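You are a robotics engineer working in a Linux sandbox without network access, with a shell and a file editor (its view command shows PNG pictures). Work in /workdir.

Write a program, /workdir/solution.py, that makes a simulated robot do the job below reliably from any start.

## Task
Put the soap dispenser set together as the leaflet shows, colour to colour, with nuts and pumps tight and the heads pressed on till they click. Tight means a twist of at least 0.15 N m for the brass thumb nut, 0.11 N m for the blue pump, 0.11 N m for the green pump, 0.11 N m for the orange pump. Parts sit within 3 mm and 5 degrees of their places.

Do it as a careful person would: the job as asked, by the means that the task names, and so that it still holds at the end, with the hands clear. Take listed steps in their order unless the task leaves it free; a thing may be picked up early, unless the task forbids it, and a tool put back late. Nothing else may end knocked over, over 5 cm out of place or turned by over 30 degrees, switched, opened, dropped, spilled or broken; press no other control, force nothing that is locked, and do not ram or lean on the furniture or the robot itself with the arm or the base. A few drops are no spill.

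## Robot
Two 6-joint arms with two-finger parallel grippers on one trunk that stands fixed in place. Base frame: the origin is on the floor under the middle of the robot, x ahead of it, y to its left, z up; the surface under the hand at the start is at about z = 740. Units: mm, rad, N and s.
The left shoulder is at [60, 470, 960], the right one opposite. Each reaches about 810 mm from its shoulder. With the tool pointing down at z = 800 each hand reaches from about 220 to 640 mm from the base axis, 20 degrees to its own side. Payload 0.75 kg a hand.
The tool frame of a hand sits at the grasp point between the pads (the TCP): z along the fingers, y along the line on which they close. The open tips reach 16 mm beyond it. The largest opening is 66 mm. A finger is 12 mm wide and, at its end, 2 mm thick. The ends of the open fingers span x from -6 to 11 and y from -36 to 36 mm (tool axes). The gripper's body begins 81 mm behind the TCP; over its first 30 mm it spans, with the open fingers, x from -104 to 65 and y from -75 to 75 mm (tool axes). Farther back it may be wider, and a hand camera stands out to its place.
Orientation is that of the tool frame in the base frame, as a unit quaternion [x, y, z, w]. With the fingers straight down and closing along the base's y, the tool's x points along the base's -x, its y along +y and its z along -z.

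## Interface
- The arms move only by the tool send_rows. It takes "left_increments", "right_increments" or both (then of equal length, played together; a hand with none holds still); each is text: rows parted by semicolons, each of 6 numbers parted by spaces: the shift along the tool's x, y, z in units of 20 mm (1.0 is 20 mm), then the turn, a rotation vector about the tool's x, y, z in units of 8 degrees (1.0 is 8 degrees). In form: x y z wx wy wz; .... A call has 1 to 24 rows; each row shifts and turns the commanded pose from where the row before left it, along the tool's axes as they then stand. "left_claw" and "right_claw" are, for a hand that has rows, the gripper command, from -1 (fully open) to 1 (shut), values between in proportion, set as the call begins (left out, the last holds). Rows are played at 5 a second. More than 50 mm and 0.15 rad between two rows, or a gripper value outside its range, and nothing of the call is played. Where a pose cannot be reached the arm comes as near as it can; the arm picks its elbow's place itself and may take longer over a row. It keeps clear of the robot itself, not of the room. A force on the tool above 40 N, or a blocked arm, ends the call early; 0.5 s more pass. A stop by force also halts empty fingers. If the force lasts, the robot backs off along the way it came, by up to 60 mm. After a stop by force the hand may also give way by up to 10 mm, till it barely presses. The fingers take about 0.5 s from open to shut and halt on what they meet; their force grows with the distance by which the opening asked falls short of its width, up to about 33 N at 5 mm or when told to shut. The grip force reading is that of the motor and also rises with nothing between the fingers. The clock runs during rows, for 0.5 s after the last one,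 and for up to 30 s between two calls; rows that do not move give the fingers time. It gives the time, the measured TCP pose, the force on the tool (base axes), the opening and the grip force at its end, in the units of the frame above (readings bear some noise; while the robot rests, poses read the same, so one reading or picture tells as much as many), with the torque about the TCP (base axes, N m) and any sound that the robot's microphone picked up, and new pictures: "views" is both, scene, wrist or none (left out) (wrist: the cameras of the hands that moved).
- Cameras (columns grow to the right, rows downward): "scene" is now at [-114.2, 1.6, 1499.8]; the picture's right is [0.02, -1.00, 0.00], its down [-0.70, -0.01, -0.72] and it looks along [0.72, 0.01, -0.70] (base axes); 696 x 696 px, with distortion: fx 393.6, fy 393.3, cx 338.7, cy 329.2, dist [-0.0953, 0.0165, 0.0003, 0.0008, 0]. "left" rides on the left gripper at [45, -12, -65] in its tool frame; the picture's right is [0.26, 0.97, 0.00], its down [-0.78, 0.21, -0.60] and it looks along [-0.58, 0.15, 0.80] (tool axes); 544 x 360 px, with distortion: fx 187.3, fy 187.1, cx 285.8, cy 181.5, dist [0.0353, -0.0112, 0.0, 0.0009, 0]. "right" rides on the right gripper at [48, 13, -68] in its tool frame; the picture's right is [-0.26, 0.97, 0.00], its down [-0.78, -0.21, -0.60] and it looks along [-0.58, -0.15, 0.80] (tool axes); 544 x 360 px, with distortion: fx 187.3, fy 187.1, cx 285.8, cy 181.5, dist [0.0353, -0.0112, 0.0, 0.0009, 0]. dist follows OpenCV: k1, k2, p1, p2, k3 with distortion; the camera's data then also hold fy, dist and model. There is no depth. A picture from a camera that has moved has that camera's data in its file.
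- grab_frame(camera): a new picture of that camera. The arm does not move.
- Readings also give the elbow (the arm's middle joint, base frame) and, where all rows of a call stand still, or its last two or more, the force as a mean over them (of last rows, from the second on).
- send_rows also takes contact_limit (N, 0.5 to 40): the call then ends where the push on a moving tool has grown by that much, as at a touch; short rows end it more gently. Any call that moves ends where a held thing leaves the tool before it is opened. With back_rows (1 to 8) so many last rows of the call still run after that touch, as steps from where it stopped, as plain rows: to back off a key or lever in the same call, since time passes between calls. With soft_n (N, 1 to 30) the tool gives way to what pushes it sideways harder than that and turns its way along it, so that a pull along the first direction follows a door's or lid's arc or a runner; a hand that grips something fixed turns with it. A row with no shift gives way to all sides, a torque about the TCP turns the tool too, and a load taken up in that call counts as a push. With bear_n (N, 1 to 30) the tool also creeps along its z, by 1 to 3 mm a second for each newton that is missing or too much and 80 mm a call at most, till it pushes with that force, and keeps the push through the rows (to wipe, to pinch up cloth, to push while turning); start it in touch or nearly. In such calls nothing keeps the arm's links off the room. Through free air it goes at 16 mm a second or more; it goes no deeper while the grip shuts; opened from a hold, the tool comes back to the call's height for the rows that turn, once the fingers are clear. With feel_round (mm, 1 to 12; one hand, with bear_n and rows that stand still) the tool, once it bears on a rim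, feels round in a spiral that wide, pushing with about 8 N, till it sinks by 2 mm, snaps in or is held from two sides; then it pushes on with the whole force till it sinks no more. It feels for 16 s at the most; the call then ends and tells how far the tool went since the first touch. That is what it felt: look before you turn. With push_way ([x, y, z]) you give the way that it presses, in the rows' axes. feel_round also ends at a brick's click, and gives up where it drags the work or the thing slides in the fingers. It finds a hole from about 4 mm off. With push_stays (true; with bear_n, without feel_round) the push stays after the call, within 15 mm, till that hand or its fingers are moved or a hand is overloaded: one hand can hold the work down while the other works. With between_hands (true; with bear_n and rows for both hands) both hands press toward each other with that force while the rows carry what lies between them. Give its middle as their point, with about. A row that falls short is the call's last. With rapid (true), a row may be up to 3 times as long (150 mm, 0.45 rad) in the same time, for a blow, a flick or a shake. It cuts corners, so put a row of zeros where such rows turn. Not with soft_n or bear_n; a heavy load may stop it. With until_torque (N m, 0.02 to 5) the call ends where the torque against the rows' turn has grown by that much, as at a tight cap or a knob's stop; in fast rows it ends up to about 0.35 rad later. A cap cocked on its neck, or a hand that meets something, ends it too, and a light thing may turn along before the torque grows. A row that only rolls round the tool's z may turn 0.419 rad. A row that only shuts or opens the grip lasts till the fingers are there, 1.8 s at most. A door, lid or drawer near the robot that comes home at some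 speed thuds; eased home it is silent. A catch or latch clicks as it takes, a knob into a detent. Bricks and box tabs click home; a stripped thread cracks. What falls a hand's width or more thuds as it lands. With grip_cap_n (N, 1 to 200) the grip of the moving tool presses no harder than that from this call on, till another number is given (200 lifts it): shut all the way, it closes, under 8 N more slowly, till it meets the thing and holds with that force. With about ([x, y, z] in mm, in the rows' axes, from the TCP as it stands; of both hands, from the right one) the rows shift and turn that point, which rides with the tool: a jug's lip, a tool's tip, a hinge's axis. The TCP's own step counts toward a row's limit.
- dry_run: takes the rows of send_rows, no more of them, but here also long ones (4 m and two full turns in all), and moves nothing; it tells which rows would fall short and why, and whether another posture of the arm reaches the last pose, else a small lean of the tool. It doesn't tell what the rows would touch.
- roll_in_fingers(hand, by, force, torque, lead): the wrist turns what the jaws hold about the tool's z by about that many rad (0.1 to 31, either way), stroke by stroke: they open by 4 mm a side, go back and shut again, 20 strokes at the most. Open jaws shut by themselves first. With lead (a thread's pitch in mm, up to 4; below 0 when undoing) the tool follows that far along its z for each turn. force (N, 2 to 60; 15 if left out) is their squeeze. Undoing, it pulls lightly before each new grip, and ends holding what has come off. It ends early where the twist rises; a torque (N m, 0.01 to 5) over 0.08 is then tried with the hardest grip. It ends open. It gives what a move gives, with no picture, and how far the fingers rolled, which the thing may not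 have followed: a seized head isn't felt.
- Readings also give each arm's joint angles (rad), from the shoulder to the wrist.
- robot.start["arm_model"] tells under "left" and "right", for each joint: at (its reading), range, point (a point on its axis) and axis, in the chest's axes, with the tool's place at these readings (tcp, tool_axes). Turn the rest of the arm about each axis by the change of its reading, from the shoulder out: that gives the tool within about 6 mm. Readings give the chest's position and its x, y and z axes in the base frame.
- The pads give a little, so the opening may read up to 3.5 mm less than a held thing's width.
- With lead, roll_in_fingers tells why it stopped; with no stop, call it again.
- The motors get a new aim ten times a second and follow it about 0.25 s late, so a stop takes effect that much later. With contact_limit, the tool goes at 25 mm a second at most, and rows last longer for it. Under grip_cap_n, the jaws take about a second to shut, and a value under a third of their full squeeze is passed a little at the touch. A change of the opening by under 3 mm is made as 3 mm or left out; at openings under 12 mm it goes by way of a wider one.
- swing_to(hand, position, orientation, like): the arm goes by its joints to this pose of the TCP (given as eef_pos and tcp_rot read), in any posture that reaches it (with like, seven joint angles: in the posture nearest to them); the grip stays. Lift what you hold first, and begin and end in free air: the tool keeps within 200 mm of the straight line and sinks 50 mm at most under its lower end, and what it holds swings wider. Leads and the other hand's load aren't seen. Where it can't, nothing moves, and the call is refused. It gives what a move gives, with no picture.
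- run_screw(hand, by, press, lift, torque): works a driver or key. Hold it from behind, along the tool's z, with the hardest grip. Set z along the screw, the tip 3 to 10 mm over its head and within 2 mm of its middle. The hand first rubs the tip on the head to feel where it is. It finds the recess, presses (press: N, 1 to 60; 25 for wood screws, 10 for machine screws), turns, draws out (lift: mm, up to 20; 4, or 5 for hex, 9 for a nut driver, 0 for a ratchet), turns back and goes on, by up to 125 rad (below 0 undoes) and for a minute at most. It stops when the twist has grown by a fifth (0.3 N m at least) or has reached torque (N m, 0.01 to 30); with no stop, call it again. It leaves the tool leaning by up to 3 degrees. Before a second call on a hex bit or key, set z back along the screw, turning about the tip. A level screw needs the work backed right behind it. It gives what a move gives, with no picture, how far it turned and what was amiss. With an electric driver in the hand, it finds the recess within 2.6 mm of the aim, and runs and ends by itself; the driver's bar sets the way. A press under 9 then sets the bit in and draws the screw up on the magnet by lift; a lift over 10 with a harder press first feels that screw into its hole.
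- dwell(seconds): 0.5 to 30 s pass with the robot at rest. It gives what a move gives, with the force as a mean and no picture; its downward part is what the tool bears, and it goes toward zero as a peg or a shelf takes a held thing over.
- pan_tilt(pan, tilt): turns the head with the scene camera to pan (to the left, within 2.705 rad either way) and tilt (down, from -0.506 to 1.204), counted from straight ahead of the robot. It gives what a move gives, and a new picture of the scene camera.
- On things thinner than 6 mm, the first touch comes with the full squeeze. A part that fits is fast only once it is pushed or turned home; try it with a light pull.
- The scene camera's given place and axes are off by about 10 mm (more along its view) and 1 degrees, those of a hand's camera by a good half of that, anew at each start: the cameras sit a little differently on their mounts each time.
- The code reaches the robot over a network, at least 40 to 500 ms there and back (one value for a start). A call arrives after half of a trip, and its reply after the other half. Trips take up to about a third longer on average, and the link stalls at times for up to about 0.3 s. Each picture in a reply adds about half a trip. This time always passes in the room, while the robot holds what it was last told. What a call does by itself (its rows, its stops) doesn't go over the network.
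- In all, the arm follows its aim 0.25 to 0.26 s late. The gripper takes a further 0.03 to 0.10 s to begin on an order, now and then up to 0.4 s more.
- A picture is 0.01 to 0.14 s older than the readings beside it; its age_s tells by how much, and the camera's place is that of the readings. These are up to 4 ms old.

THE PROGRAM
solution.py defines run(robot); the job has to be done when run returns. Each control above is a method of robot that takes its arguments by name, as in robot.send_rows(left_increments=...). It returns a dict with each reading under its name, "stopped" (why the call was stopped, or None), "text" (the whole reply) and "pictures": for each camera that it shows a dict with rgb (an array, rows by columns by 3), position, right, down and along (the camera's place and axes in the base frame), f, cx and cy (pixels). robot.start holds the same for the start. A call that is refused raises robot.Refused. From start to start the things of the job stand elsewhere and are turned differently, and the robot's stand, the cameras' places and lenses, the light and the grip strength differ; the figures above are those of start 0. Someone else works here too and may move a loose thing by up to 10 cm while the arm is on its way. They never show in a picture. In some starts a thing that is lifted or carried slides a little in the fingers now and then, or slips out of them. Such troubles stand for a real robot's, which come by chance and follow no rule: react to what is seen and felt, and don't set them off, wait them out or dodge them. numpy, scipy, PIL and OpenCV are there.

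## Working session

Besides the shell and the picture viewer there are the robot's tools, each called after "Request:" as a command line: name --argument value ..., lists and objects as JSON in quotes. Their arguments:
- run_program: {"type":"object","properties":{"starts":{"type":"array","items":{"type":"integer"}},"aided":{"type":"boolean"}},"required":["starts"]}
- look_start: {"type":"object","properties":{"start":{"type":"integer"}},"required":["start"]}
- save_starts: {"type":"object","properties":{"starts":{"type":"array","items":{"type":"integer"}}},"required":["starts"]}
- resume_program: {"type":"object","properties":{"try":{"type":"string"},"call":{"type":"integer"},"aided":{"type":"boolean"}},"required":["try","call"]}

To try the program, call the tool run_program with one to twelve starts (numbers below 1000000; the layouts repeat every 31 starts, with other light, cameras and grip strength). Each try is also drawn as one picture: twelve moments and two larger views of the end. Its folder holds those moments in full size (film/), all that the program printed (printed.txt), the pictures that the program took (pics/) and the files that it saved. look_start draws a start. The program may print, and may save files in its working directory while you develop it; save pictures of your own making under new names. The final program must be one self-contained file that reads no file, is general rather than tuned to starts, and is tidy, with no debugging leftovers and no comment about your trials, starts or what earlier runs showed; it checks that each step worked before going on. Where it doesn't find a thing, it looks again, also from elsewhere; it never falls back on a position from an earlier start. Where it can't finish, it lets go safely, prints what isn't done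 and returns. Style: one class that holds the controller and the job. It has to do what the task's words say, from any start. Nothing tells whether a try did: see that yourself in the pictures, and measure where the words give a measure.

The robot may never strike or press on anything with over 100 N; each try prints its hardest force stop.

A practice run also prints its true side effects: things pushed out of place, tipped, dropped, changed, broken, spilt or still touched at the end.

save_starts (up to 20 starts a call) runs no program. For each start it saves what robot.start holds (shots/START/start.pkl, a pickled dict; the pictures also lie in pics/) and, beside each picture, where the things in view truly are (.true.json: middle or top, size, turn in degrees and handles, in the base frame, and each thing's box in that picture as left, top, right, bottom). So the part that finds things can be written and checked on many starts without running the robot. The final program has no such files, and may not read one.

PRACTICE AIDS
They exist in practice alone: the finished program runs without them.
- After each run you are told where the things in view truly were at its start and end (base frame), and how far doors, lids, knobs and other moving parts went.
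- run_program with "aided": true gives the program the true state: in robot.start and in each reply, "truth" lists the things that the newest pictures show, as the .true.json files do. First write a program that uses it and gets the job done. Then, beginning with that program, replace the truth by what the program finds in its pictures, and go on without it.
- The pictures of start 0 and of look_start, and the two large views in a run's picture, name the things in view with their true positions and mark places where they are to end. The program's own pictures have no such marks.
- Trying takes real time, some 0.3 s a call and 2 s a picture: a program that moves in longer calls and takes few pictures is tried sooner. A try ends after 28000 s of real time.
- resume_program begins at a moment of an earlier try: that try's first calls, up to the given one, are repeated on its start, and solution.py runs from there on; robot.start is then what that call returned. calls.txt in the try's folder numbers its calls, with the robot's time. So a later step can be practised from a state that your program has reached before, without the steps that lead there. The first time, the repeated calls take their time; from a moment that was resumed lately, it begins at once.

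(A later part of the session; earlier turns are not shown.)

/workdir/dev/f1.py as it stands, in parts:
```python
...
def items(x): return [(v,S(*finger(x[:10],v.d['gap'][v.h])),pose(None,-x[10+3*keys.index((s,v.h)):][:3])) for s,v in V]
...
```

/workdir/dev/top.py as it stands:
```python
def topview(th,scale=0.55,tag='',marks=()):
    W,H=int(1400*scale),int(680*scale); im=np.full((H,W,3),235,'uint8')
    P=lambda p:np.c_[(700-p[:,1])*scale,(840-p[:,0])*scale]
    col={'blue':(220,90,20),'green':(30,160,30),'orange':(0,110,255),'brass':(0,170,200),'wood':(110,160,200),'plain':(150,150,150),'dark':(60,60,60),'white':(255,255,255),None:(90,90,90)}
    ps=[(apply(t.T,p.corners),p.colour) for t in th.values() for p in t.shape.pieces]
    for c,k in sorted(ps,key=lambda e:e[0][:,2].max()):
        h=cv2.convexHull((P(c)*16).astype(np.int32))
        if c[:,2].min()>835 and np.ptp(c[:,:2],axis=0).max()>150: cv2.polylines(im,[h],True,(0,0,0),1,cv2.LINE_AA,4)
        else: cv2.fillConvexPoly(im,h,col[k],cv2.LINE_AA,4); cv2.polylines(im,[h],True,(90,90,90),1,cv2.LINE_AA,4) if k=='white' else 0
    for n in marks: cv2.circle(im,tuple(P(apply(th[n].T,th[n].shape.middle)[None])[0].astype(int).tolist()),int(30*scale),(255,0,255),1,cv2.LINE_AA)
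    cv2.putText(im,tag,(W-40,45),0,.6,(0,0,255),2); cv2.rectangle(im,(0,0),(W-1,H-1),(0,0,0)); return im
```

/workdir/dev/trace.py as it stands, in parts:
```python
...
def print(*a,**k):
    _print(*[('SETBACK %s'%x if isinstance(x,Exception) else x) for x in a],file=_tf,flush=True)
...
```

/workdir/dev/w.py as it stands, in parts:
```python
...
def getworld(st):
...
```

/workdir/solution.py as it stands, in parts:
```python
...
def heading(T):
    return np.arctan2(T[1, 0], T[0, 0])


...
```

Request:
run_program --starts '[354,355,356,357,358,359,360,361]'

```text
start 354: the program ran to its end; ended at 2237 s after 1306 calls; force stops 0; side effects: none; picture: runs/080_start354/film.png
truly, at the start (base frame, mm): neck bar middle [354.0, 69.0, 759.0], turned -97.0 degrees; blue dispenser bottle middle [348.0, 286.0, 800.0], turned -144.0 degrees; green dispenser bottle middle [394.0, 512.0, 800.0], turned 91.0 degrees; orange dispenser bottle middle [592.0, 443.0, 800.0], turned 83.0 degrees; brass thumb nut middle [612.0, 198.0, 748.0], turned 146.0 degrees; brass thumb nut middle [447.0, 296.0, 748.0], turned 22.0 degrees; blue pump middle [697.0, -340.0, 754.0], turned -164.0 degrees; blue pump head middle [315.0, -255.0, 751.0], turned -164.0 degrees; green pump middle [582.0, -170.0, 754.0], turned 174.0 degrees; green pump head middle [367.0, -191.0, 763.0], turned 5.0 degrees; orange pump middle [537.0, -363.0, 754.0], turned 156.0 degrees; orange pump head middle [315.0, -172.0, 751.0], turned 166.0 degrees; peg board middle [391.0, -240.0, 752.0], turned -85.0 degrees; pump holder middle [635.0, -239.0, 794.0], turned -101.0 degrees; bar rest middle [354.0, 69.0, 748.0], turned -97.0 degrees; dispenser stand middle [518.0, 100.0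, 803.0], turned -90.0 degrees
truly, at the end (base frame, mm): neck bar middle [517.0, 99.0, 850.0], turned -90.0 degrees; blue dispenser bottle middle [518.0, 185.0, 810.0], turned -92.0 degrees; green dispenser bottle middle [518.0, 100.0, 810.0], turned 92.0 degrees; orange dispenser bottle middle [518.0, 15.0, 810.0], turned 88.0 degrees; brass thumb nut middle [518.0, -43.0, 862.0], turned -143.0 degrees; brass thumb nut middle [517.0, 243.0, 862.0], turned -115.0 degrees; blue pump middle [518.0, 185.0, 826.0], turned 37.0 degrees; blue pump head middle [506.0, 185.0, 893.0], turned -90.0 degrees; green pump middle [518.0, 100.0, 826.0], turned 58.0 degrees; green pump head middle [506.0, 100.0, 893.0], turned -89.0 degrees; orange pump middle [518.0, 15.0, 826.0], turned -61.0 degrees; orange pump head middle [507.0, 15.0, 893.0], turned -91.0 degrees
the green bottle isn't as it was
The set is put together.

start 355: the program ran to its end; ended at 2422 s after 1213 calls; force stops 0; side effects: none; picture: runs/080_start355/film.png
truly, at the start (base frame, mm): neck bar middle [358.0, 77.0, 759.0], turned -87.0 degrees; blue dispenser bottle middle [278.0, 288.0, 800.0], turned -172.0 degrees; green dispenser bottle middle [613.0, 248.0, 800.0], turned 145.0 degrees; orange dispenser bottle middle [363.0, 520.0, 800.0], turned 170.0 degrees; brass thumb nut middle [607.0, -74.0, 748.0], turned 149.0 degrees; brass thumb nut middle [463.0, 426.0, 748.0], turned 151.0 degrees; blue pump middle [401.0, -483.0, 754.0], turned 129.0 degrees; green pump middle [236.0, -303.0, 754.0], turned 96.0 degrees; green pump head middle [246.0, -126.0, 751.0], turned 161.0 degrees; orange pump middle [608.0, -6.0, 754.0], turned 60.0 degrees; orange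 pump head middle [343.0, -380.0, 763.0], turned 71.0 degrees; pump holder middle [488.0, -270.0, 794.0], turned -90.0 degrees; peg board middle [365.0, -304.0, 752.0], turned -91.0 degrees; dispenser stand middle [468.0, 50.0, 803.0], turned -90.0 degrees; bar rest middle [358.0, 77.0, 748.0], turned -87.0 degrees
truly, at the end (base frame, mm): neck bar middle [456.0, 51.0, 850.0], turned -91.0 degrees; blue dispenser bottle middle [456.0, 138.0, 810.0], turned -93.0 degrees; green dispenser bottle middle [455.0, 53.0, 810.0], turned 89.0 degrees; orange dispenser bottle middle [453.0, -32.0, 810.0], turned -90.0 degrees; brass thumb nut middle [452.0, -90.0, 862.0], turned 126.0 degrees; brass thumb nut middle [457.0, 196.0, 862.0], turned 97.0 degrees; blue pump middle [456.0, 138.0, 826.0], turned -93.0 degrees; blue pump head middle [445.0, 138.0, 893.0], turned -92.0 degrees; green pump middle [455.0, 53.0, 826.0], turned 22.0 degrees; green pump head middle [443.0, 53.0, 893.0], turned -91.0 degrees; orange pump middle [453.0, -32.0, 826.0], turned -23.0 degrees; orange pump head middle [441.0, -32.0, 893.0], turned -89.0 degrees
something is in the right hand's way
the blue head isn't in the fingers
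The set is put together.

start 356: the program ran to its end; ended at 2126 s after 1186 calls; force stops 0; side effects: none; picture: runs/080_start356/film.png
truly, at the start (base frame, mm): neck bar middle [371.0, 129.0, 759.0], turned -87.0 degrees; blue dispenser bottle middle [567.0, 206.0, 800.0], turned -117.0 degrees; green dispenser bottle middle [377.0, 349.0, 800.0], turned 180.0 degrees; orange dispenser bottle middle [342.0, 453.0, 800.0], turned 110.0 degrees; brass thumb nut middle [258.0, 246.0, 748.0], turned -154.0 degrees; brass thumb nut middle [296.0, 382.0, 748.0], turned -180.0 degrees; blue pump middle [535.0, -369.0, 754.0], turned -65.0 degrees; blue pump head middle [275.0, -191.0, 751.0], turned 17.0 degrees; green pump middle [568.0, -88.0, 754.0], turned 139.0 degrees; green pump head middle [324.0, -355.0, 751.0], turned 73.0 degrees; orange pump middle [561.0, 60.0, 754.0], turned 133.0 degrees; orange pump head middle [427.0, -236.0, 763.0], turned 0.0 degrees; peg board middle [383.0, -318.0, 752.0], turned -110.0 degrees; bar rest middle [371.0, 129.0, 748.0], turned -87.0 degrees; pump holder middle [564.0, -281.0, 794.0], turned -71.0 degrees; dispenser stand middle [468.0, 50.0, 803.0], turned -90.0 degrees
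truly, at the end (base frame, mm): neck bar middle [467.0, 48.0, 850.0], turned -90.0 degrees; blue dispenser bottle middle [467.0, 134.0, 810.0], turned -90.0 degrees; green dispenser bottle middle [465.0, 50.0, 810.0], turned 90.0 degrees; orange dispenser bottle middle [467.0, -36.0, 810.0], turned -89.0 degrees; brass thumb nut middle [465.0, -94.0, 862.0], turned -55.0 degrees; brass thumb nut middle [467.0, 192.0, 862.0], turned -156.0 degrees; blue pump middle [467.0, 134.0, 826.0], turned 37.0 degrees; blue pump head middle [455.0, 134.0, 893.0], turned -90.0 degrees; green pump middle [465.0, 50.0, 826.0], turned -6.0 degrees; green pump head middle [454.0, 50.0, 893.0], turned -90.0 degrees; orange pump middle [467.0, -36.0, 826.0], turned -5.0 degrees; orange pump head middle [455.0, -36.0, 893.0], turned -90.0 degrees
there is no room to take the blue pump that way
The set is put together.

start 357: the program ran to its end; ended at 2282 s after 1295 calls; force stops 0; side effects: none; picture: runs/080_start357/film.png
truly, at the start (base frame, mm): neck bar middle [272.0, -81.0, 759.0], turned -93.0 degrees; blue dispenser bottle middle [402.0, 275.0, 800.0], turned -149.0 degrees; green dispenser bottle middle [366.0, 156.0, 800.0], turned 126.0 degrees; orange dispenser bottle middle [388.0, 382.0, 800.0], turned 163.0 degrees; brass thumb nut middle [555.0, 19.0, 748.0], turned -32.0 degrees; brass thumb nut middle [460.0, 168.0, 748.0], turned 114.0 degrees; blue pump middle [621.0, -175.0, 753.0], turned 171.0 degrees; blue pump head middle [381.0, -154.0, 751.0], turned 27.0 degrees; green pump middle [630.0, -559.0, 754.0], turned -136.0 degrees; green pump head middle [276.0, -425.0, 751.0], turned -147.0 degrees; orange pump middle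 [610.0, -88.0, 754.0], turned 89.0 degrees; orange pump head middle [240.0, -298.0, 751.0], turned 32.0 degrees; bar rest middle [272.0, -81.0, 748.0], turned -93.0 degrees; dispenser stand middle [468.0, -100.0, 803.0], turned -90.0 degrees; peg board middle [348.0, -410.0, 752.0], turned -90.0 degrees
truly, at the end (base frame, mm): neck bar middle [482.0, -100.0, 850.0], turned -95.0 degrees; blue dispenser bottle middle [489.0, -16.0, 810.0], turned 86.0 degrees; green dispenser bottle middle [481.0, -101.0, 810.0], turned 86.0 degrees; orange dispenser bottle middle [474.0, -184.0, 810.0], turned 87.0 degrees; brass thumb nut middle [469.0, -243.0, 862.0], turned -124.0 degrees; brass thumb nut middle [495.0, 42.0, 862.0], turned 79.0 degrees; blue pump middle [489.0, -16.0, 826.0], turned -2.0 degrees; blue pump head middle [478.0, -15.0, 894.0], turned -94.0 degrees; green pump middle [481.0, -101.0, 826.0], turned 2.0 degrees; green pump head middle [470.0, -100.0, 893.0], turned -95.0 degrees; orange pump middle [474.0, -184.0, 826.0], turned -35.0 degrees; orange pump head middle [462.0, -183.0, 893.0], turned -95.0 degrees; pump holder middle [522.0, -477.0, 794.0], turned -58.0 degrees; peg board middle [348.0, -410.0, 752.0], turned -90.0 degrees
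the orange bottle isn't held well enough
the left arm can't follow its way
the left arm can't follow its way
The set is put together.

start 358: the program ran to its end; ended at 587 s after 294 calls; force stops 0; side effects: none; picture: runs/080_start358/film.png
truly, at the start (base frame, mm): neck bar middle [292.0, -13.0, 759.0], turned -93.0 degrees; blue dispenser bottle middle [663.0, 298.0, 800.0], turned -132.0 degrees; green dispenser bottle middle [454.0, 237.0, 800.0], turned 99.0 degrees; orange dispenser bottle middle [475.0, 379.0, 800.0], turned 148.0 degrees; brass thumb nut middle [273.0, 192.0, 748.0], turned -32.0 degrees; brass thumb nut middle [256.0, 388.0, 748.0], turned -22.0 degrees; blue pump middle [604.0, -341.0, 754.0], turned -174.0 degrees; blue pump head middle [257.0, -277.0, 751.0], turned 17.0 degrees; green pump middle [398.0, -473.0, 754.0], turned 88.0 degrees; green pump head middle [538.0, -475.0, 751.0], turned -56.0 degrees; orange pump middle [269.0, -446.0, 754.0], turned -99.0 degrees; orange pump head middle [588.0, -132.0, 751.0], turned -71.0 degrees; bar rest middle [292.0, -13.0, 748.0], turned -93.0 degrees; dispenser stand middle [468.0, 0.0, 803.0], turned -90.0 degrees; pump holder middle [530.0, -288.0, 794.0], turned -95.0 degrees; peg board middle [348.0, -310.0, 752.0], turned -90.0 degrees
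truly, at the end (base frame, mm): neck bar middle [292.0, -13.0, 759.0], turned -93.0 degrees; blue dispenser bottle middle [663.0, 298.0, 800.0], turned -132.0 degrees; green dispenser bottle middle [454.0, 237.0, 800.0], turned 99.0 degrees; orange dispenser bottle middle [475.0, 379.0, 800.0], turned 148.0 degrees; brass thumb nut middle [273.0, 192.0, 748.0], turned -32.0 degrees; brass thumb nut middle [256.0, 388.0, 748.0], turned -22.0 degrees; blue pump middle [604.0, -341.0, 754.0], turned -174.0 degrees; blue pump head middle [257.0, -277.0, 751.0], turned 17.0 degrees; green pump middle [398.0, -473.0, 754.0], turned 88.0 degrees; green pump head middle [538.0, -475.0, 751.0], turned -56.0 degrees; orange pump middle [269.0, -446.0, 754.0], turned -99.0 degrees; orange pump head middle [590.0, 21.0, 748.0], turned -21.0 degrees
the orange head isn't as it was
the orange head can't be got at
the orange head can't be got at
the orange head can't be got at
the orange head can't be got at
the orange head can't be got at
the orange head can't be got at
the orange head can't be got at
Not done: the orange head can't be got at; not fitted: orange bottle, green bottle, blue bottle, neck bar, left nut, right nut, blue pump, green pump, orange pump, blue head, green head, orange head

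start 359: the program ran to its end; ended at 2226 s after 1188 calls; force stops 0; side effects: none; picture: runs/080_start359/film.png
truly, at the start (base frame, mm): neck bar middle [298.0, 85.0, 759.0], turned -92.0 degrees; blue dispenser bottle middle [345.0, 590.0, 800.0], turned -177.0 degrees; green dispenser bottle middle [286.0, 306.0, 800.0], turned -24.0 degrees; orange dispenser bottle middle [498.0, 563.0, 800.0], turned -61.0 degrees; brass thumb nut middle [368.0, 422.0, 748.0], turned 103.0 degrees; brass thumb nut middle [616.0, 378.0, 748.0], turned 24.0 degrees; blue pump middle [313.0, -348.0, 755.0], turned 54.0 degrees; blue pump head middle [260.0, -121.0, 751.0], turned 121.0 degrees; green pump middle [610.0, 55.0, 754.0], turned 113.0 degrees; green pump head middle [366.0, -9.0, 751.0], turned -174.0 degrees; orange pump middle [434.0, -104.0, 754.0], turned -40.0 degrees; orange pump head middle [450.0, -388.0, 751.0], turned -15.0 degrees; peg board middle [348.0, -210.0, 752.0], turned -90.0 degrees; pump holder middle [488.0, -220.0, 794.0], turned -90.0 degrees; bar rest middle [298.0, 85.0, 748.0], turned -92.0 degrees; dispenser stand middle [468.0, 100.0, 803.0], turned -90.0 degrees
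truly, at the end (base frame, mm): neck bar middle [457.0, 103.0, 850.0], turned 93.0 degrees; blue dispenser bottle middle [455.0, 187.0, 810.0], turned 94.0 degrees; green dispenser bottle middle [458.0, 102.0, 810.0], turned -86.0 degrees; orange dispenser bottle middle [462.0, 18.0, 810.0], turned -85.0 degrees; brass thumb nut middle [452.0, 245.0, 862.0], turned 26.0 degrees; brass thumb nut middle [465.0, -41.0, 862.0], turned -15.0 degrees; blue pump middle [455.0, 187.0, 826.0], turned 24.0 degrees; blue pump head middle [443.0, 187.0, 893.0], turned -87.0 degrees; green pump middle [458.0, 102.0, 826.0], turned 26.0 degrees; green pump head middle [446.0, 101.0, 893.0], turned -87.0 degrees; orange pump middle [462.0, 18.0, 826.0], turned 14.0 degrees; orange pump head middle [450.0, 17.0, 893.0], turned -86.0 degrees
the green bottle isn't held well enough
the green bottle isn't held well enough
The set is put together.

start 360: the program ran to its end; ended at 2316 s after 1176 calls; force stops 0; side effects: none; picture: runs/080_start360/film.png
truly, at the start (base frame, mm): neck bar middle [307.0, 119.0, 759.0], turned -91.0 degrees; blue dispenser bottle middle [537.0, 522.0, 800.0], turned -100.0 degrees; green dispenser bottle middle [572.0, 344.0, 800.0], turned -139.0 degrees; orange dispenser bottle middle [342.0, 412.0, 800.0], turned 72.0 degrees; brass thumb nut middle [541.0, 154.0, 748.0], turned 137.0 degrees; brass thumb nut middle [473.0, 376.0, 748.0], turned 87.0 degrees; blue pump middle [598.0, -280.0, 754.0], turned 55.0 degrees; blue pump head middle [238.0, 24.0, 751.0], turned 156.0 degrees; green pump middle [414.0, -56.0, 754.0], turned 101.0 degrees; green pump head middle [302.0, -314.0, 751.0], turned 4.0 degrees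; orange pump middle [600.0, 114.0, 754.0], turned -123.0 degrees; orange pump head middle [383.0, 111.0, 751.0], turned -102.0 degrees; dispenser stand middle [468.0, 150.0, 803.0], turned -90.0 degrees; bar rest middle [307.0, 119.0, 748.0], turned -91.0 degrees; peg board middle [325.0, -191.0, 752.0], turned -91.0 degrees; pump holder middle [563.0, -155.0, 794.0], turned -99.0 degrees
truly, at the end (base frame, mm): neck bar middle [466.0, 150.0, 850.0], turned -90.0 degrees; blue dispenser bottle middle [467.0, 235.0, 810.0], turned -88.0 degrees; green dispenser bottle middle [466.0, 148.0, 810.0], turned -89.0 degrees; orange dispenser bottle middle [467.0, 64.0, 810.0], turned 88.0 degrees; brass thumb nut middle [466.0, 6.0, 862.0], turned -176.0 degrees; brass thumb nut middle [467.0, 292.0, 862.0], turned 112.0 degrees; blue pump middle [467.0, 235.0, 826.0], turned 43.0 degrees; blue pump head middle [455.0, 235.0, 893.0], turned -90.0 degrees; green pump middle [466.0, 148.0, 826.0], turned 27.0 degrees; green pump head middle [455.0, 148.0, 893.0], turned -90.0 degrees; orange pump middle [467.0, 64.0, 826.0], turned 38.0 degrees; orange pump head middle [456.0, 64.0, 893.0], turned -91.0 degrees
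there is no room to take the blue pump that way
the green bottle isn't as it was
The set is put together.

start 361: the program ran to its end; ended at 2274 s after 1284 calls; force stops 0; side effects: none; picture: runs/080_start361/film.png
truly, at the start (base frame, mm): neck bar middle [382.0, 14.0, 759.0], turned -96.0 degrees; blue dispenser bottle middle [556.0, 173.0, 800.0], turned -19.0 degrees; green dispenser bottle middle [632.0, 68.0, 800.0], turned 125.0 degrees; orange dispenser bottle middle [448.0, 326.0, 800.0], turned -92.0 degrees; brass thumb nut middle [411.0, 210.0, 748.0], turned 124.0 degrees; brass thumb nut middle [540.0, 263.0, 748.0], turned -29.0 degrees; blue pump middle [651.0, -328.0, 754.0], turned -161.0 degrees; blue pump head middle [314.0, -326.0, 751.0], turned 27.0 degrees; green pump middle [456.0, -391.0, 754.0], turned 104.0 degrees; green pump head middle [482.0, -529.0, 751.0], turned 117.0 degrees; orange pump middle [316.0, -472.0, 754.0], turned 154.0 degrees; orange pump head middle [437.0, -221.0, 751.0], turned 176.0 degrees; bar rest middle [382.0, 14.0, 748.0], turned -96.0 degrees; dispenser stand middle [518.0, -50.0, 803.0], turned -90.0 degrees; peg board middle [398.0, -360.0, 752.0], turned -90.0 degrees; pump holder middle [538.0, -370.0, 794.0], turned -90.0 degrees
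truly, at the end (base frame, mm): neck bar middle [519.0, -53.0, 850.0], turned -91.0 degrees; blue dispenser bottle middle [521.0, 34.0, 810.0], turned -90.0 degrees; green dispenser bottle middle [519.0, -52.0, 810.0], turned 88.0 degrees; orange dispenser bottle middle [518.0, -137.0, 810.0], turned 87.0 degrees; brass thumb nut middle [516.0, -194.0, 862.0], turned 107.0 degrees; brass thumb nut middle [522.0, 91.0, 862.0], turned -115.0 degrees; blue pump middle [521.0, 34.0, 826.0], turned 10.0 degrees; blue pump head middle [509.0, 34.0, 894.0], turned -90.0 degrees; green pump middle [519.0, -52.0, 826.0], turned -18.0 degrees; green pump head middle [507.0, -52.0, 893.0], turned -91.0 degrees; orange pump middle [518.0, -137.0, 826.0], turned -17.0 degrees; orange pump head middle [506.0, -137.0, 894.0], turned -91.0 degrees; pump holder middle [538.0, -370.0, 794.0], turned -90.0 degrees; peg board middle [398.0, -360.0, 752.0], turned -90.0 degrees
something is in the left hand's way
the blue head has slipped in the fingers
The set is put together.
```

```bash
cd /workdir && export OMP_NUM_THREADS=1 OPENBLAS_NUM_THREADS=1 && cmp solution.py bak/solution_079.py && echo same; ls runs/080_start358/pics | grep png | tr '\n' ' '; echo; tail -5 runs/080_start358/calls.txt; python - <<'E'
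exec(open('/workdir/dev/w.py').read())
for n in (16,17):
    th=getworld(n); print(n,{k:(v.T[:3,3].round().tolist(),round(np.degrees(heading(v.T)))) for k,v in th.items() if k in('pump holder','stand','leaflet','orange head')})
E
cat dev/p.py
```

```text
same
000_left.png 000_right.png 000_scene.png 007_scene.png 009_left.png 013_left.png 017_left.png 021_left.png 026_left.png 030_left.png 033_left.png 035_left.png 042_left.png 046_left.png 051_right.png 055_right.png 059_right.png 063_right.png 068_right.png 072_right.png 074_right.png 077_right.png 083_right.png 086_right.png 092_left.png 095_left.png 097_left.png 099_left.png 102_left.png 104_left.png 106_left.png 110_left.png 112_left.png 116_left.png 118_left.png 123_right.png 125_right.png 127_right.png 130_right.png 132_right.png 134_right.png 136_right.png 140_right.png 142_right.png 146_right.png 148_right.png 153_right.png 159_right.png 162_right.png 164_right.png 166_right.png 168_right.png 172_right.png 174_right.png 176_right.png 178_right.png 181_right.png 185_right.png 188_right.png 203_left.png 205_left.png 207_left.png 211_left.png 213_left.png 218_right.png 220_right.png 223_right.png 226_right.png 228_right.png 233_right.png 235_right.png 250_left.png 252_left.png 254_left.png 257_left.png 260_left.png 265_right.png 267_right.png 270_right.png 272_right.png 275_right.png 279_right.png 281_right.png 296_left.png 298_left.png 300_left.png 303_left.png 306_left.png 311_right.png 314_right.png 316_right.png 318_right.png 320_right.png 
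290 576.9 s swing_to
291 582.2 s send_rows
292 583.3 s swing_to
293 585.2 s swing_to
294 587.0 s swing_to
16 {'stand': ([474.0, -108.0, 740.0], -1), 'leaflet': ([680.0, -50.0, 740.0], 7), 'pump holder': ([521.0, -485.0, 741.0], 31), 'orange head': ([236.0, -293.0, 740.0], -63)}
17 {'stand': ([468.0, -1.0, 740.0], 0), 'leaflet': ([702.0, 22.0, 741.0], -3), 'pump holder': ([528.0, -288.0, 741.0], -6), 'orange head': ([598.0, -129.0, 740.0], -161)}
import cv2,numpy as np,glob,sys
run,a,b=sys.argv[1],int(sys.argv[2]),int(sys.argv[3]); num=lambda f:int(f.split('/')[-1].split('_')[0])
fs=[f for f in sorted(glob.glob('/workdir/runs/%s*/pics/*.png'%run),key=num) if a<=num(f)<=b and 'scene' not in f][:6]
ims=[cv2.putText(cv2.imread(f),f.split('/')[-1],(5,20),0,.6,(0,255,255),2) for f in fs]; ims+=[0*ims[0]]*(len(ims)%2)
cv2.imwrite('/workdir/v/m.png',np.vstack([np.hstack(ims[i:i+2]) for i in range(0,len(ims),2)]))
```

View /workdir/runs/080_start358/film.png

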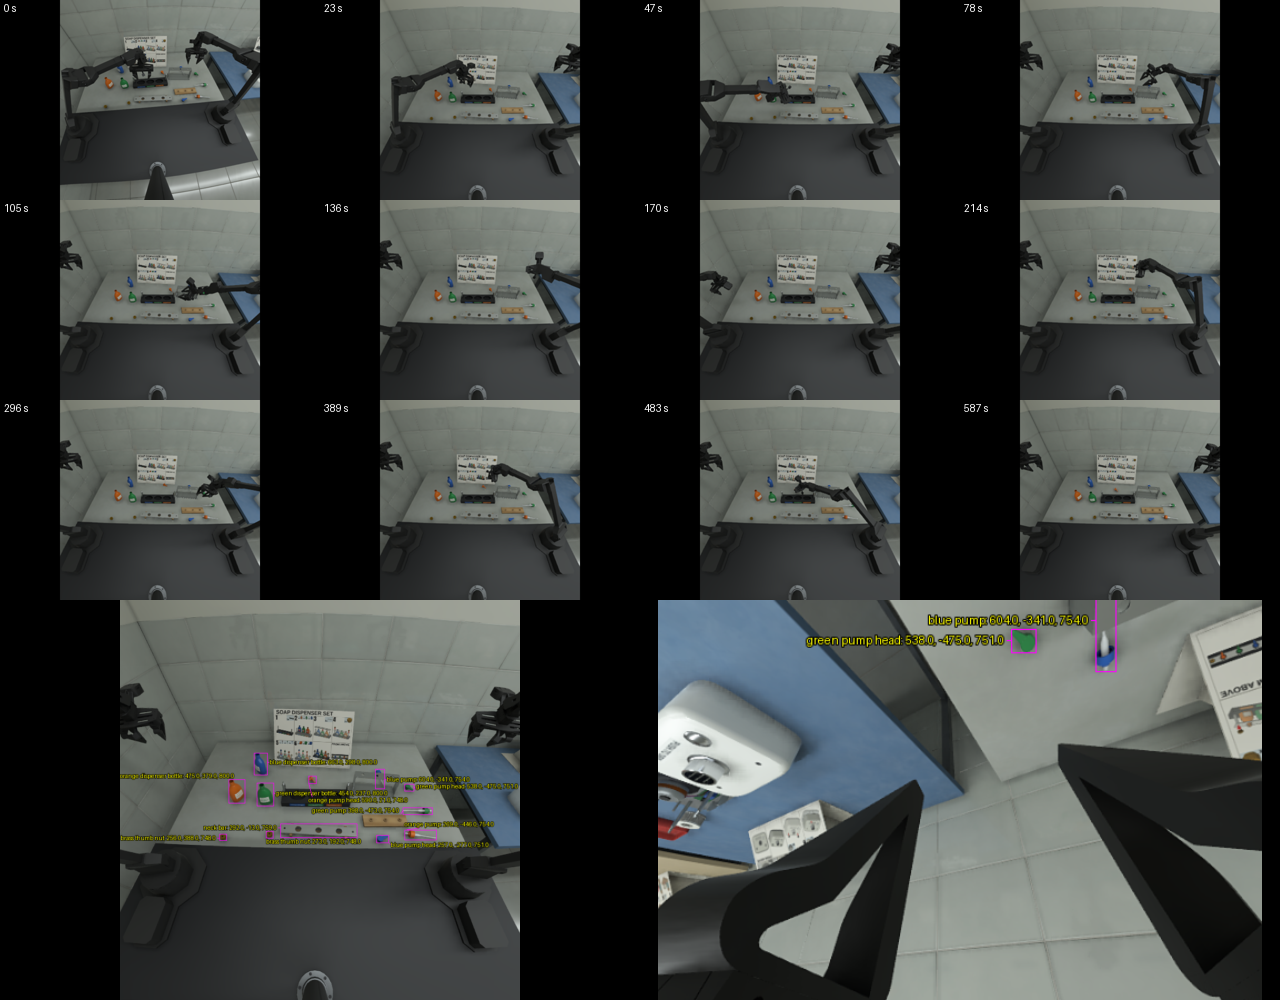

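```bash
cd /workdir && cat src/f_survey.py
```

```text
    # ---- finding the stand, calibrating and surveying

    def find_stand(self):
        """Finds the stand roughly with the head's camera."""
        for pan, tilt in ((0, 0.85), (0.3, 0.75), (-0.3, 0.75)):
            picture = self.note(self.robot.pan_tilt(pan=pan, tilt=tilt))["pictures"]["scene"]
            axes = np.array([picture[name] for name in ("right", "down", "along")]).T
            view = new_view(picture, pose(axes, picture["position"]), near=False)
            fit = find_plate([view], STAND, TABLE, *WORKSPACE)
            if fit.share > 0.4:
                self.things["stand"] = Record(shape=STAND, T=fit.T)
                self.things["leaflet"] = Record(shape=LEAFLET, T=find_leaflet([view], fit.T))
                return
        raise Setback("the stand is not to be seen")

    def view_stand(self, hand, count=10):
        """Views of the stand from postures that differ as much as they can, each with the stand's edges in it."""
        stand = self.things["stand"].T
        target = apply(stand, (0, -40 * MIRROR[hand], 30))
        poses = aimed_at(target, 215, range(-180, 180, 20), (5, 20, 35, 50), range(-180, 180, 45))
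        q, cost = rate(hand, poses, hand_balls(OPEN), self.obstacles(), self.floor, least=25)
        q, poses = q[cost < 3], poses[cost < 3]
        marks = np.c_[q * [5, 3, 3, 0.8, 1.5, 0.7], 3 * poses[:, :2, 2]]
        chosen = [np.argmax(np.linalg.norm(marks - marks.mean(0), axis=1))]
        while len(chosen) < count:
            chosen.append(np.argmax(np.linalg.norm(marks[:, None] - marks[chosen], axis=2).min(1)))
        views = []
        for view in self.tour(hand, q[chosen]):
            rough = max((fit_shape([view], STAND, lambda x: nudged(T, x), (12, 12, 12, 0.05, 0.05, 0.05), (9, 6, 4, 3, 2))
                         for T in plate_guesses([view], STAND, TABLE, stand[:2, 3], (70, 70))), key=lambda fit: fit.share)
            view.match = match_edges(view, STAND, rough.T, 2) if rough.share > 0.35 else None
            views.append(view)
        return views

    def tour(self, hand, stops):
        """Views from postures, the nearest one next; those that can't be got at are left out."""
        stops = list(stops)
        while stops:
            q = stops.pop(np.argmin([np.abs((q - self.arms[hand].goal) * SWEEP).sum() for q in stops]))
            try:
                self.travel(hand, q)
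            except Setback:
                continue
            yield self.look(hand)

    def calibrate(self, views):
        """Fits both arms' joint offsets and camera mounts, and the stand's pose, to views of the stand."""
        first = self.things["stand"].T
        fingers = {hand: match_fingers([view for view in views if view.hand == hand], MOUNTS[hand]) for hand in HANDS}

        def unpack(x):
            return ({hand: (x[at:at + 6], nudged(MOUNTS[hand], x[at + 6:at + 12])) for hand, at in zip(HANDS, (3, 15))},
                    nudged(first, np.r_[x[:2], 0, 0, 0, x[2]]))

        def gaps(x):
            arms, stand = unpack(x)
            return np.concatenate([edge_gaps(view.match, inverse(camera_pose(view, *arms[view.hand])) @ stand)
                                   for view in views if view.match]
                                  + [edge_gaps(fingers[hand], inverse(arms[hand][1])) for hand in HANDS])

        spread = np.r_[25, 25, 0.03, np.tile([0.018, 0.008, 0.008, 0.05, 0.03, 0.035, 6, 5, 6, 0.008, 0.008, 0.008], 2)]
        x = zero = np.zeros(len(spread))
        for tolerance, reach in ((30, 0), (8, 0), (3, 4), (1.5, 2), (1.0, 2), (0.8, 0)):
            x = robust_fit(gaps, x, zero, spread, tolerance)
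            arms, stand = unpack(x)
            for view in views if reach else ():
                view.T = camera_pose(view, *arms[view.hand])
                view.match = match_edges(view, STAND, stand, reach)
        for hand, arm in self.arms.items():
            arm.goal = arm.goal - arm.offset + arms[hand][0]
            arm.offset, arm.mount = arms[hand]
        leaflet = self.things["leaflet"]
        self.things["stand"].T, leaflet.T = stand, stand @ inverse(first) @ leaflet.T
        return min(fit_level([view for view in views if view.hand == hand], STAND, stand, reaches=(2,)).share
                   for hand in HANDS)

    def view_table(self, hand, cells, count, distances=(190, 230)):
        """Views that between them show points on the table from near by, from above and more than once."""
        sight = self.arms[hand].sight
        poses = []
        for spot in cells[np.linspace(0, len(cells) - 1, min(len(cells), 14)).astype(int)]:
            toward = np.degrees(np.arctan2(*(spot - SHOULDER[hand])[1::-1]))
            poses += [aimed_at(spot, distance, toward + np.array([0, 30, -30]), range(0, 61, 15),
                               (0, 60, -60, 120, -120, 160, -160)) for distance in distances]
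        poses = np.vstack(poses)
        q, cost = rate(hand, poses, hand_balls(OPEN), self.obstacles(), self.floor, least=25)
        able = np.argsort(cost)[:min(np.isfinite(cost).sum(), 700)]
        quality = np.zeros((len(able), len(cells)))
        tall = [thing for thing in self.obstacles() if thing.shape.high[2] > 100]
        for row, T in zip(quality, poses[able]):
            sight.T = T @ self.arms[hand].mount
            rays = sight.T[:3, 3] - cells
            distance = np.linalg.norm(rays, axis=1)
            shown = in_sight(sight, project(sight, cells), 20) & (rays @ sight.T[:3, 2] < 0)
            shown[shown] = unobstructed(sight, cells[shown], tall, 8)
            row[:] = shown * np.clip(2 - distance / 280, 0, 1) * np.minimum(1.2 * rays[:, 2] / distance, 1)
        need, stops = np.ones(len(cells)), []
        for _ in range(min(count, len(able))):
            best = np.argmax(quality @ need / (1 + 0.04 * cost[able]))
            stops.append(q[able[best]])
            need *= 1 - 0.65 * quality[best]
            quality[np.linalg.norm(poses[able, :3, 3] - poses[able[best], :3, 3], axis=1) < 30] *= 0.5
        return list(self.tour(hand, stops))

    def view_area(self, centre, reach, count):
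        """Views of a stretch of the table, each empty hand taking its own side."""
        cells = level_grid(centre, reach, TABLE + 12, 40).reshape(-1, 3)
        views = []
        for hand in [hand for hand in HANDS if not self.arms[hand].held]:
            side = cells if self.arms[OTHER[hand]].held else cells[MIRROR[hand] * cells[:, 1] < 30]
            if len(side) > len(cells) / 4:
                self.set_gap(hand, OPEN)
                views += self.view_table(hand, side, count)
        return views

    def place(self, name, T):
        """Notes where a thing is; what is fitted to the stand goes with it, and can't be far from its seat."""
        motion = T @ inverse(self.things[name].T)
        self.things[name].T = T
        for other in self.fitted if name == "stand" else ():
            moved = motion @ self.things[other].T
            off = (moved[:3, 3] - apply(T, (0, *SEATS[other]))) * [1, 1, 0]
            self.things[other].T = shifted(moved, np.clip(off, -4, 4) - off)

    def looks_of(self, name):
        """The shape in which a thing shows, the stand with what is fixed on it, and the things that may hide it."""
        parts = [part for part in self.fitted if name == "stand" and part not in self.lost and SHAPES[part].kind != "head"
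                 and (part in self.fast or SHAPES[part].kind not in THREADS)]
        bare = SHAPES[name] if name in SHAPES else self.things[name].shape
        return (stand_with(*((part, self.sunk[part]) for part in parts)) if parts else bare,
                self.obstacles(name, *self.lost, *parts))

    def locate(self, name, views, centre, reach, floors=(None,)):
        """Finds a thing in views of a stretch of the table, a part also on floors above it; False if it doesn't show."""
        shape, others = self.looks_of(name)
        if shape.kind in RESTING and shape is not BAR:
            fit = max(filter(None, (find_part(views, shape, others, centre, reach, floor) for floor in floors)),
                      key=lambda fit: fit.score, default=None)
            found = fit is not None and fit.score > (0.4 if floors[0] else 0.3)
        else:
            heights = (TABLE + REST.high[2], TABLE) if shape is BAR else (TABLE,)
            fit = max((find_plate(views, shape, height, centre, reach, others) for height in heights),
                      key=lambda fit: fit.share)
            found = fit.share > (0.55 if shape is BAR else 0.35)
        if found:
            self.things.setdefault(name, Record(shape=SHAPES[name], T=fit.T))
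            self.place(name, fit.T)
        return found

    def is_on_seat(self, name, views):
        """Whether a part that was last seen by its seat is there still, seated or perched on the mouth.

        One that has been made fast can't have left; nor can the bar or a bottle once a nut is tight.
        """
        if name not in ORDER or not self.homes or self.support_of(name) not in ["stand"] + self.fitted:
            return False
        thing, seat = self.things[name], self.seat_of(name)
        if np.linalg.norm((thing.T - seat)[:2, 3]) > 40:
            return False
        last, views = thing.T, best_views(views, apply(seat, thing.shape.middle), 4)
        turn = heading(inverse(seat) @ last) if thing.shape.kind == "head" else 0
        thing.T = seat @ pose(rot_z(turn), -self.sunk[name] * UP)
        locked = name in self.fast or (self.fast and thing.shape.kind in ("bar", "bottle"))
        if (views and self.sits(name, views)) or locked:
            self.fitted += [name] * (name not in self.fitted)
            thing.T = self.upright(name)
            return True
        thing.T = last
        if name in self.fitted:
            self.fitted.remove(name)
            self.done.discard(name)
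        return bool(views) and self.refit(name, views, (5, 5, 8, 0.15, 0.15, 0.15), 0.55).seen

    def search(self, name):
        """Looks for a thing where it was last seen, then all over the table, and also on top of other things."""
        areas = [(*WORKSPACE, 11), (WORKSPACE[0], np.add(WORKSPACE[1], 40), 14)]
        if name in self.things:
            thing = self.things[name]
            areas.insert(0, (apply(thing.T, thing.shape.middle)[:2], (130, 130), 5))
        views = []
        self.floor = TABLE + SHAPES[name].high[2]
        for centre, reach, count in areas:
            views += self.view_area(centre, reach, count)
            if views and (self.is_on_seat(name, views) or self.locate(name, views, centre, reach)
                          or (count > 5 and self.locate(name, views, centre, reach, LEDGES))):
                self.lost.discard(name)
                self.searched.add(name)
                self.floor = TABLE
                return
        self.floor = TABLE
        raise Setback(f"the {name} is not to be found")

    def survey(self):
        """Calibrates the arms and finds all things on the table."""
        for hand in HANDS:
            self.set_gap(hand, OPEN)
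            self.park(hand)
        self.find_stand()
        views = []
        for hand in HANDS:
            views += self.view_stand(hand)
        if self.calibrate(views) < 0.4:
            raise Setback("the arms and the stand don't agree")
        views += self.view_area(*WORKSPACE, 11)
        self.things["leaflet"].T = find_leaflet(views, self.things["stand"].T)
        missing = [name for name in list(SHAPES)[1:] if not self.locate(name, views, *WORKSPACE)]
        toppled = [name for name, thing in self.things.items() if lean(thing.T) > 45 and thing.shape.kind != "pump"]
        for name in missing + toppled:
            self.search(name)
        self.things["rest"] = Record(shape=REST, T=shifted(self.things["neck bar"].T, -REST.high[2] * UP))
        self.things["left nut"], self.things["right nut"] = sorted(
            (self.things["left nut"], self.things["right nut"]), key=lambda nut: -nut.T[1, 3])
        self.homes = {name: thing.T for name, thing in self.things.items()}
        self.area = ConvexHull([apply(thing.T, thing.shape.middle)[:2] for thing in self.obstacles("leaflet")]).equations
        self.floor = TABLE
```

```bash
cd /workdir && awk '$1>=84 && $1<=200' runs/080_start358/calls.txt | awk '{printf "%s:%s:%s ",$1,$2,substr($4,1,5)}'; echo; python dev/p.py 080_start358 125 142 && cp v/m.png v/m1.png; python dev/p.py 080_start358 146 168 && cp v/m.png v/m2.png; python dev/p.py 080_start358 172 190 && cp v/m.png v/m3.png
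```

```text
84:158.4:send_ 85:160.2:swing 86:161.9:swing 87:162.9:send_ 88:164.7:swing 89:165.8:send_ 90:168.1:swing 91:170.2:swing 92:171.2:send_ 93:172.7:swing 94:173.8:send_ 95:175.1:send_ 96:178.1:swing 97:180.6:swing 98:181.7:send_ 99:185.3:swing 100:186.3:send_ 101:188.0:swing 102:189.1:send_ 103:190.7:swing 104:191.7:send_ 105:193.2:swing 106:194.2:send_ 107:195.8:swing 108:196.9:send_ 109:198.7:swing 110:199.7:send_ 111:202.3:swing 112:204.8:swing 113:205.8:send_ 114:207.4:swing 115:208.5:send_ 116:211.3:swing 117:213.9:swing 118:215.0:send_ 119:216.6:swing 120:217.6:send_ 121:249.2:send_ 122:251.1:swing 123:252.1:swing 124:253.2:send_ 125:254.8:send_ 126:255.9:swing 127:257.3:send_ 128:259.5:swing 129:261.4:swing 130:262.4:send_ 131:264.2:swing 132:265.3:send_ 133:267.1:swing 134:268.2:send_ 135:269.5:swing 136:270.5:send_ 137:274.0:swing 138:275.0:send_ 139:279.4:send_ 140:282.1:swing 141:283.1:send_ 142:286.5:swing 143:287.5:send_ 144:289.8:swing 145:290.8:send_ 146:292.7:swing 147:293.7:send_ 148:296.2:swing 149:297.3:send_ 150:308.1:send_ 151:310.5:swing 152:311.6:swing 153:312.6:send_ 154:314.3:send_ 155:315.3:send_ 156:317.7:send_ 157:318.7:send_ 158:319.7:send_ 159:320.8:send_ 160:322.3:send_ 161:327.5:send_ 162:328.8:send_ 163:330.6:send_ 164:332.0:send_ 165:333.2:send_ 166:336.1:swing 167:337.8:swing 168:339.9:swing 169:340.9:send_ 170:342.2:swing 171:343.2:send_ 172:345.3:swing 173:346.3:send_ 174:349.2:swing 175:351.9:swing 176:353.0:send_ 177:355.1:swing 178:356.1:send_ 179:357.9:send_ 180:360.6:swing 181:362.2:swing 182:364.8:swing 183:365.8:send_ 184:367.4:swing 185:368.5:send_ 186:370.5:swing 187:371.5:send_ 188:374.0:swing 189:376.2:swing 190:377.3:send_ 191:378.7:swing 192:379.7:send_ 193:389.3:send_ 194:390.4:swing 195:393.2:swing 196:394.3:send_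 197:396.7:send_ 198:397.7:send_ 199:399.4:send_ 200:400.4:send_ 
```

View /workdir/v/m2.png

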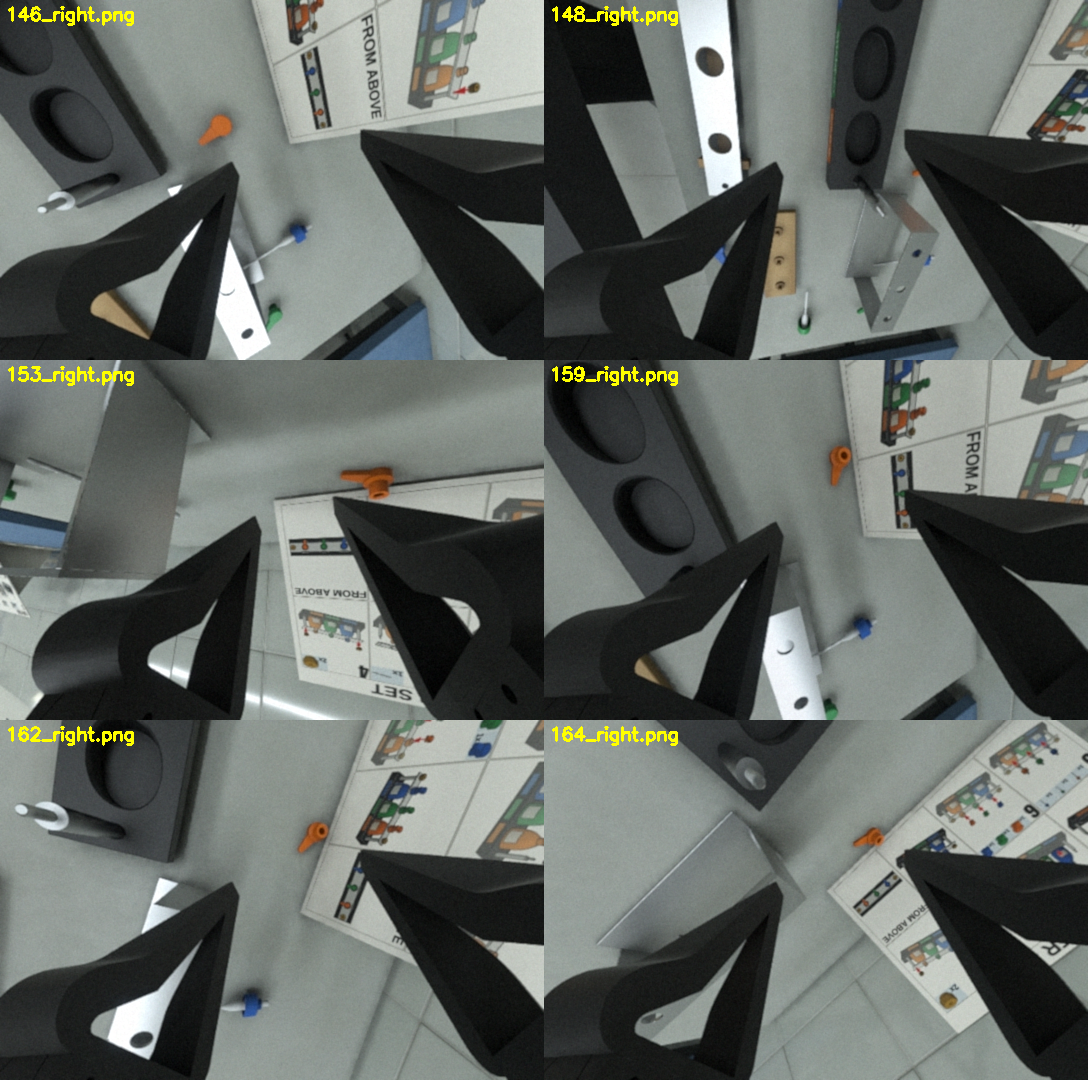

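```bash
cd /workdir && awk '$1>=189' runs/080_start358/calls.txt | awk '{printf "%s:%s:%s ",$1,$2,substr($4,1,5)}'; echo; python dev/p.py 080_start358 185 225 && cp v/m.png v/m1.png;  python dev/p.py 080_start358 218 240 && cp v/m.png v/m2.png; python dev/p.py 080_start358 265 281 && cp v/m.png v/m3.png
```

```text
189:376.2:swing 190:377.3:send_ 191:378.7:swing 192:379.7:send_ 193:389.3:send_ 194:390.4:swing 195:393.2:swing 196:394.3:send_ 197:396.7:send_ 198:397.7:send_ 199:399.4:send_ 200:400.4:send_ 201:401.4:send_ 202:402.4:send_ 203:403.6:send_ 204:407.3:send_ 205:408.5:send_ 206:410.3:send_ 207:411.8:send_ 208:413.0:send_ 209:415.9:swing 210:417.6:swing 211:419.7:swing 212:420.7:send_ 213:422.0:swing 214:423.0:send_ 215:424.7:swing 216:425.7:send_ 217:428.2:swing 218:430.5:swing 219:431.6:send_ 220:433.6:swing 221:434.6:send_ 222:436.2:send_ 223:438.8:swing 224:440.4:swing 225:442.9:swing 226:443.9:send_ 227:445.4:swing 228:446.4:send_ 229:449.0:swing 230:451.3:swing 231:452.3:send_ 232:454.0:swing 233:455.0:send_ 234:456.7:swing 235:457.8:send_ 236:465.4:send_ 237:466.5:swing 238:469.1:swing 239:470.1:send_ 240:471.8:send_ 241:472.8:send_ 242:475.1:send_ 243:476.1:send_ 244:477.1:send_ 245:478.1:send_ 246:479.4:send_ 247:482.6:send_ 248:483.9:send_ 249:485.7:send_ 250:487.1:send_ 251:488.3:send_ 252:491.2:swing 253:492.9:swing 254:494.9:swing 255:496.0:send_ 256:497.7:swing 257:498.7:send_ 258:500.5:swing 259:501.5:send_ 260:504.4:swing 261:507.3:swing 262:508.3:send_ 263:510.1:swing 264:511.1:send_ 265:512.9:send_ 266:515.8:swing 267:517.5:swing 268:520.1:swing 269:521.1:send_ 270:524.0:swing 271:526.8:swing 272:527.8:send_ 273:529.4:swing 274:530.4:send_ 275:531.8:swing 276:532.8:send_ 277:534.2:swing 278:535.2:send_ 279:543.0:send_ 280:544.0:swing 281:549.5:send_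 282:550.5:swing 283:556.0:send_ 284:557.0:swing 285:562.7:send_ 286:563.8:swing 287:569.5:send_ 288:570.6:swing 289:575.9:send_ 290:576.9:swing 291:582.2:send_ 292:583.3:swing 293:585.2:swing 294:587.0:swing 
```

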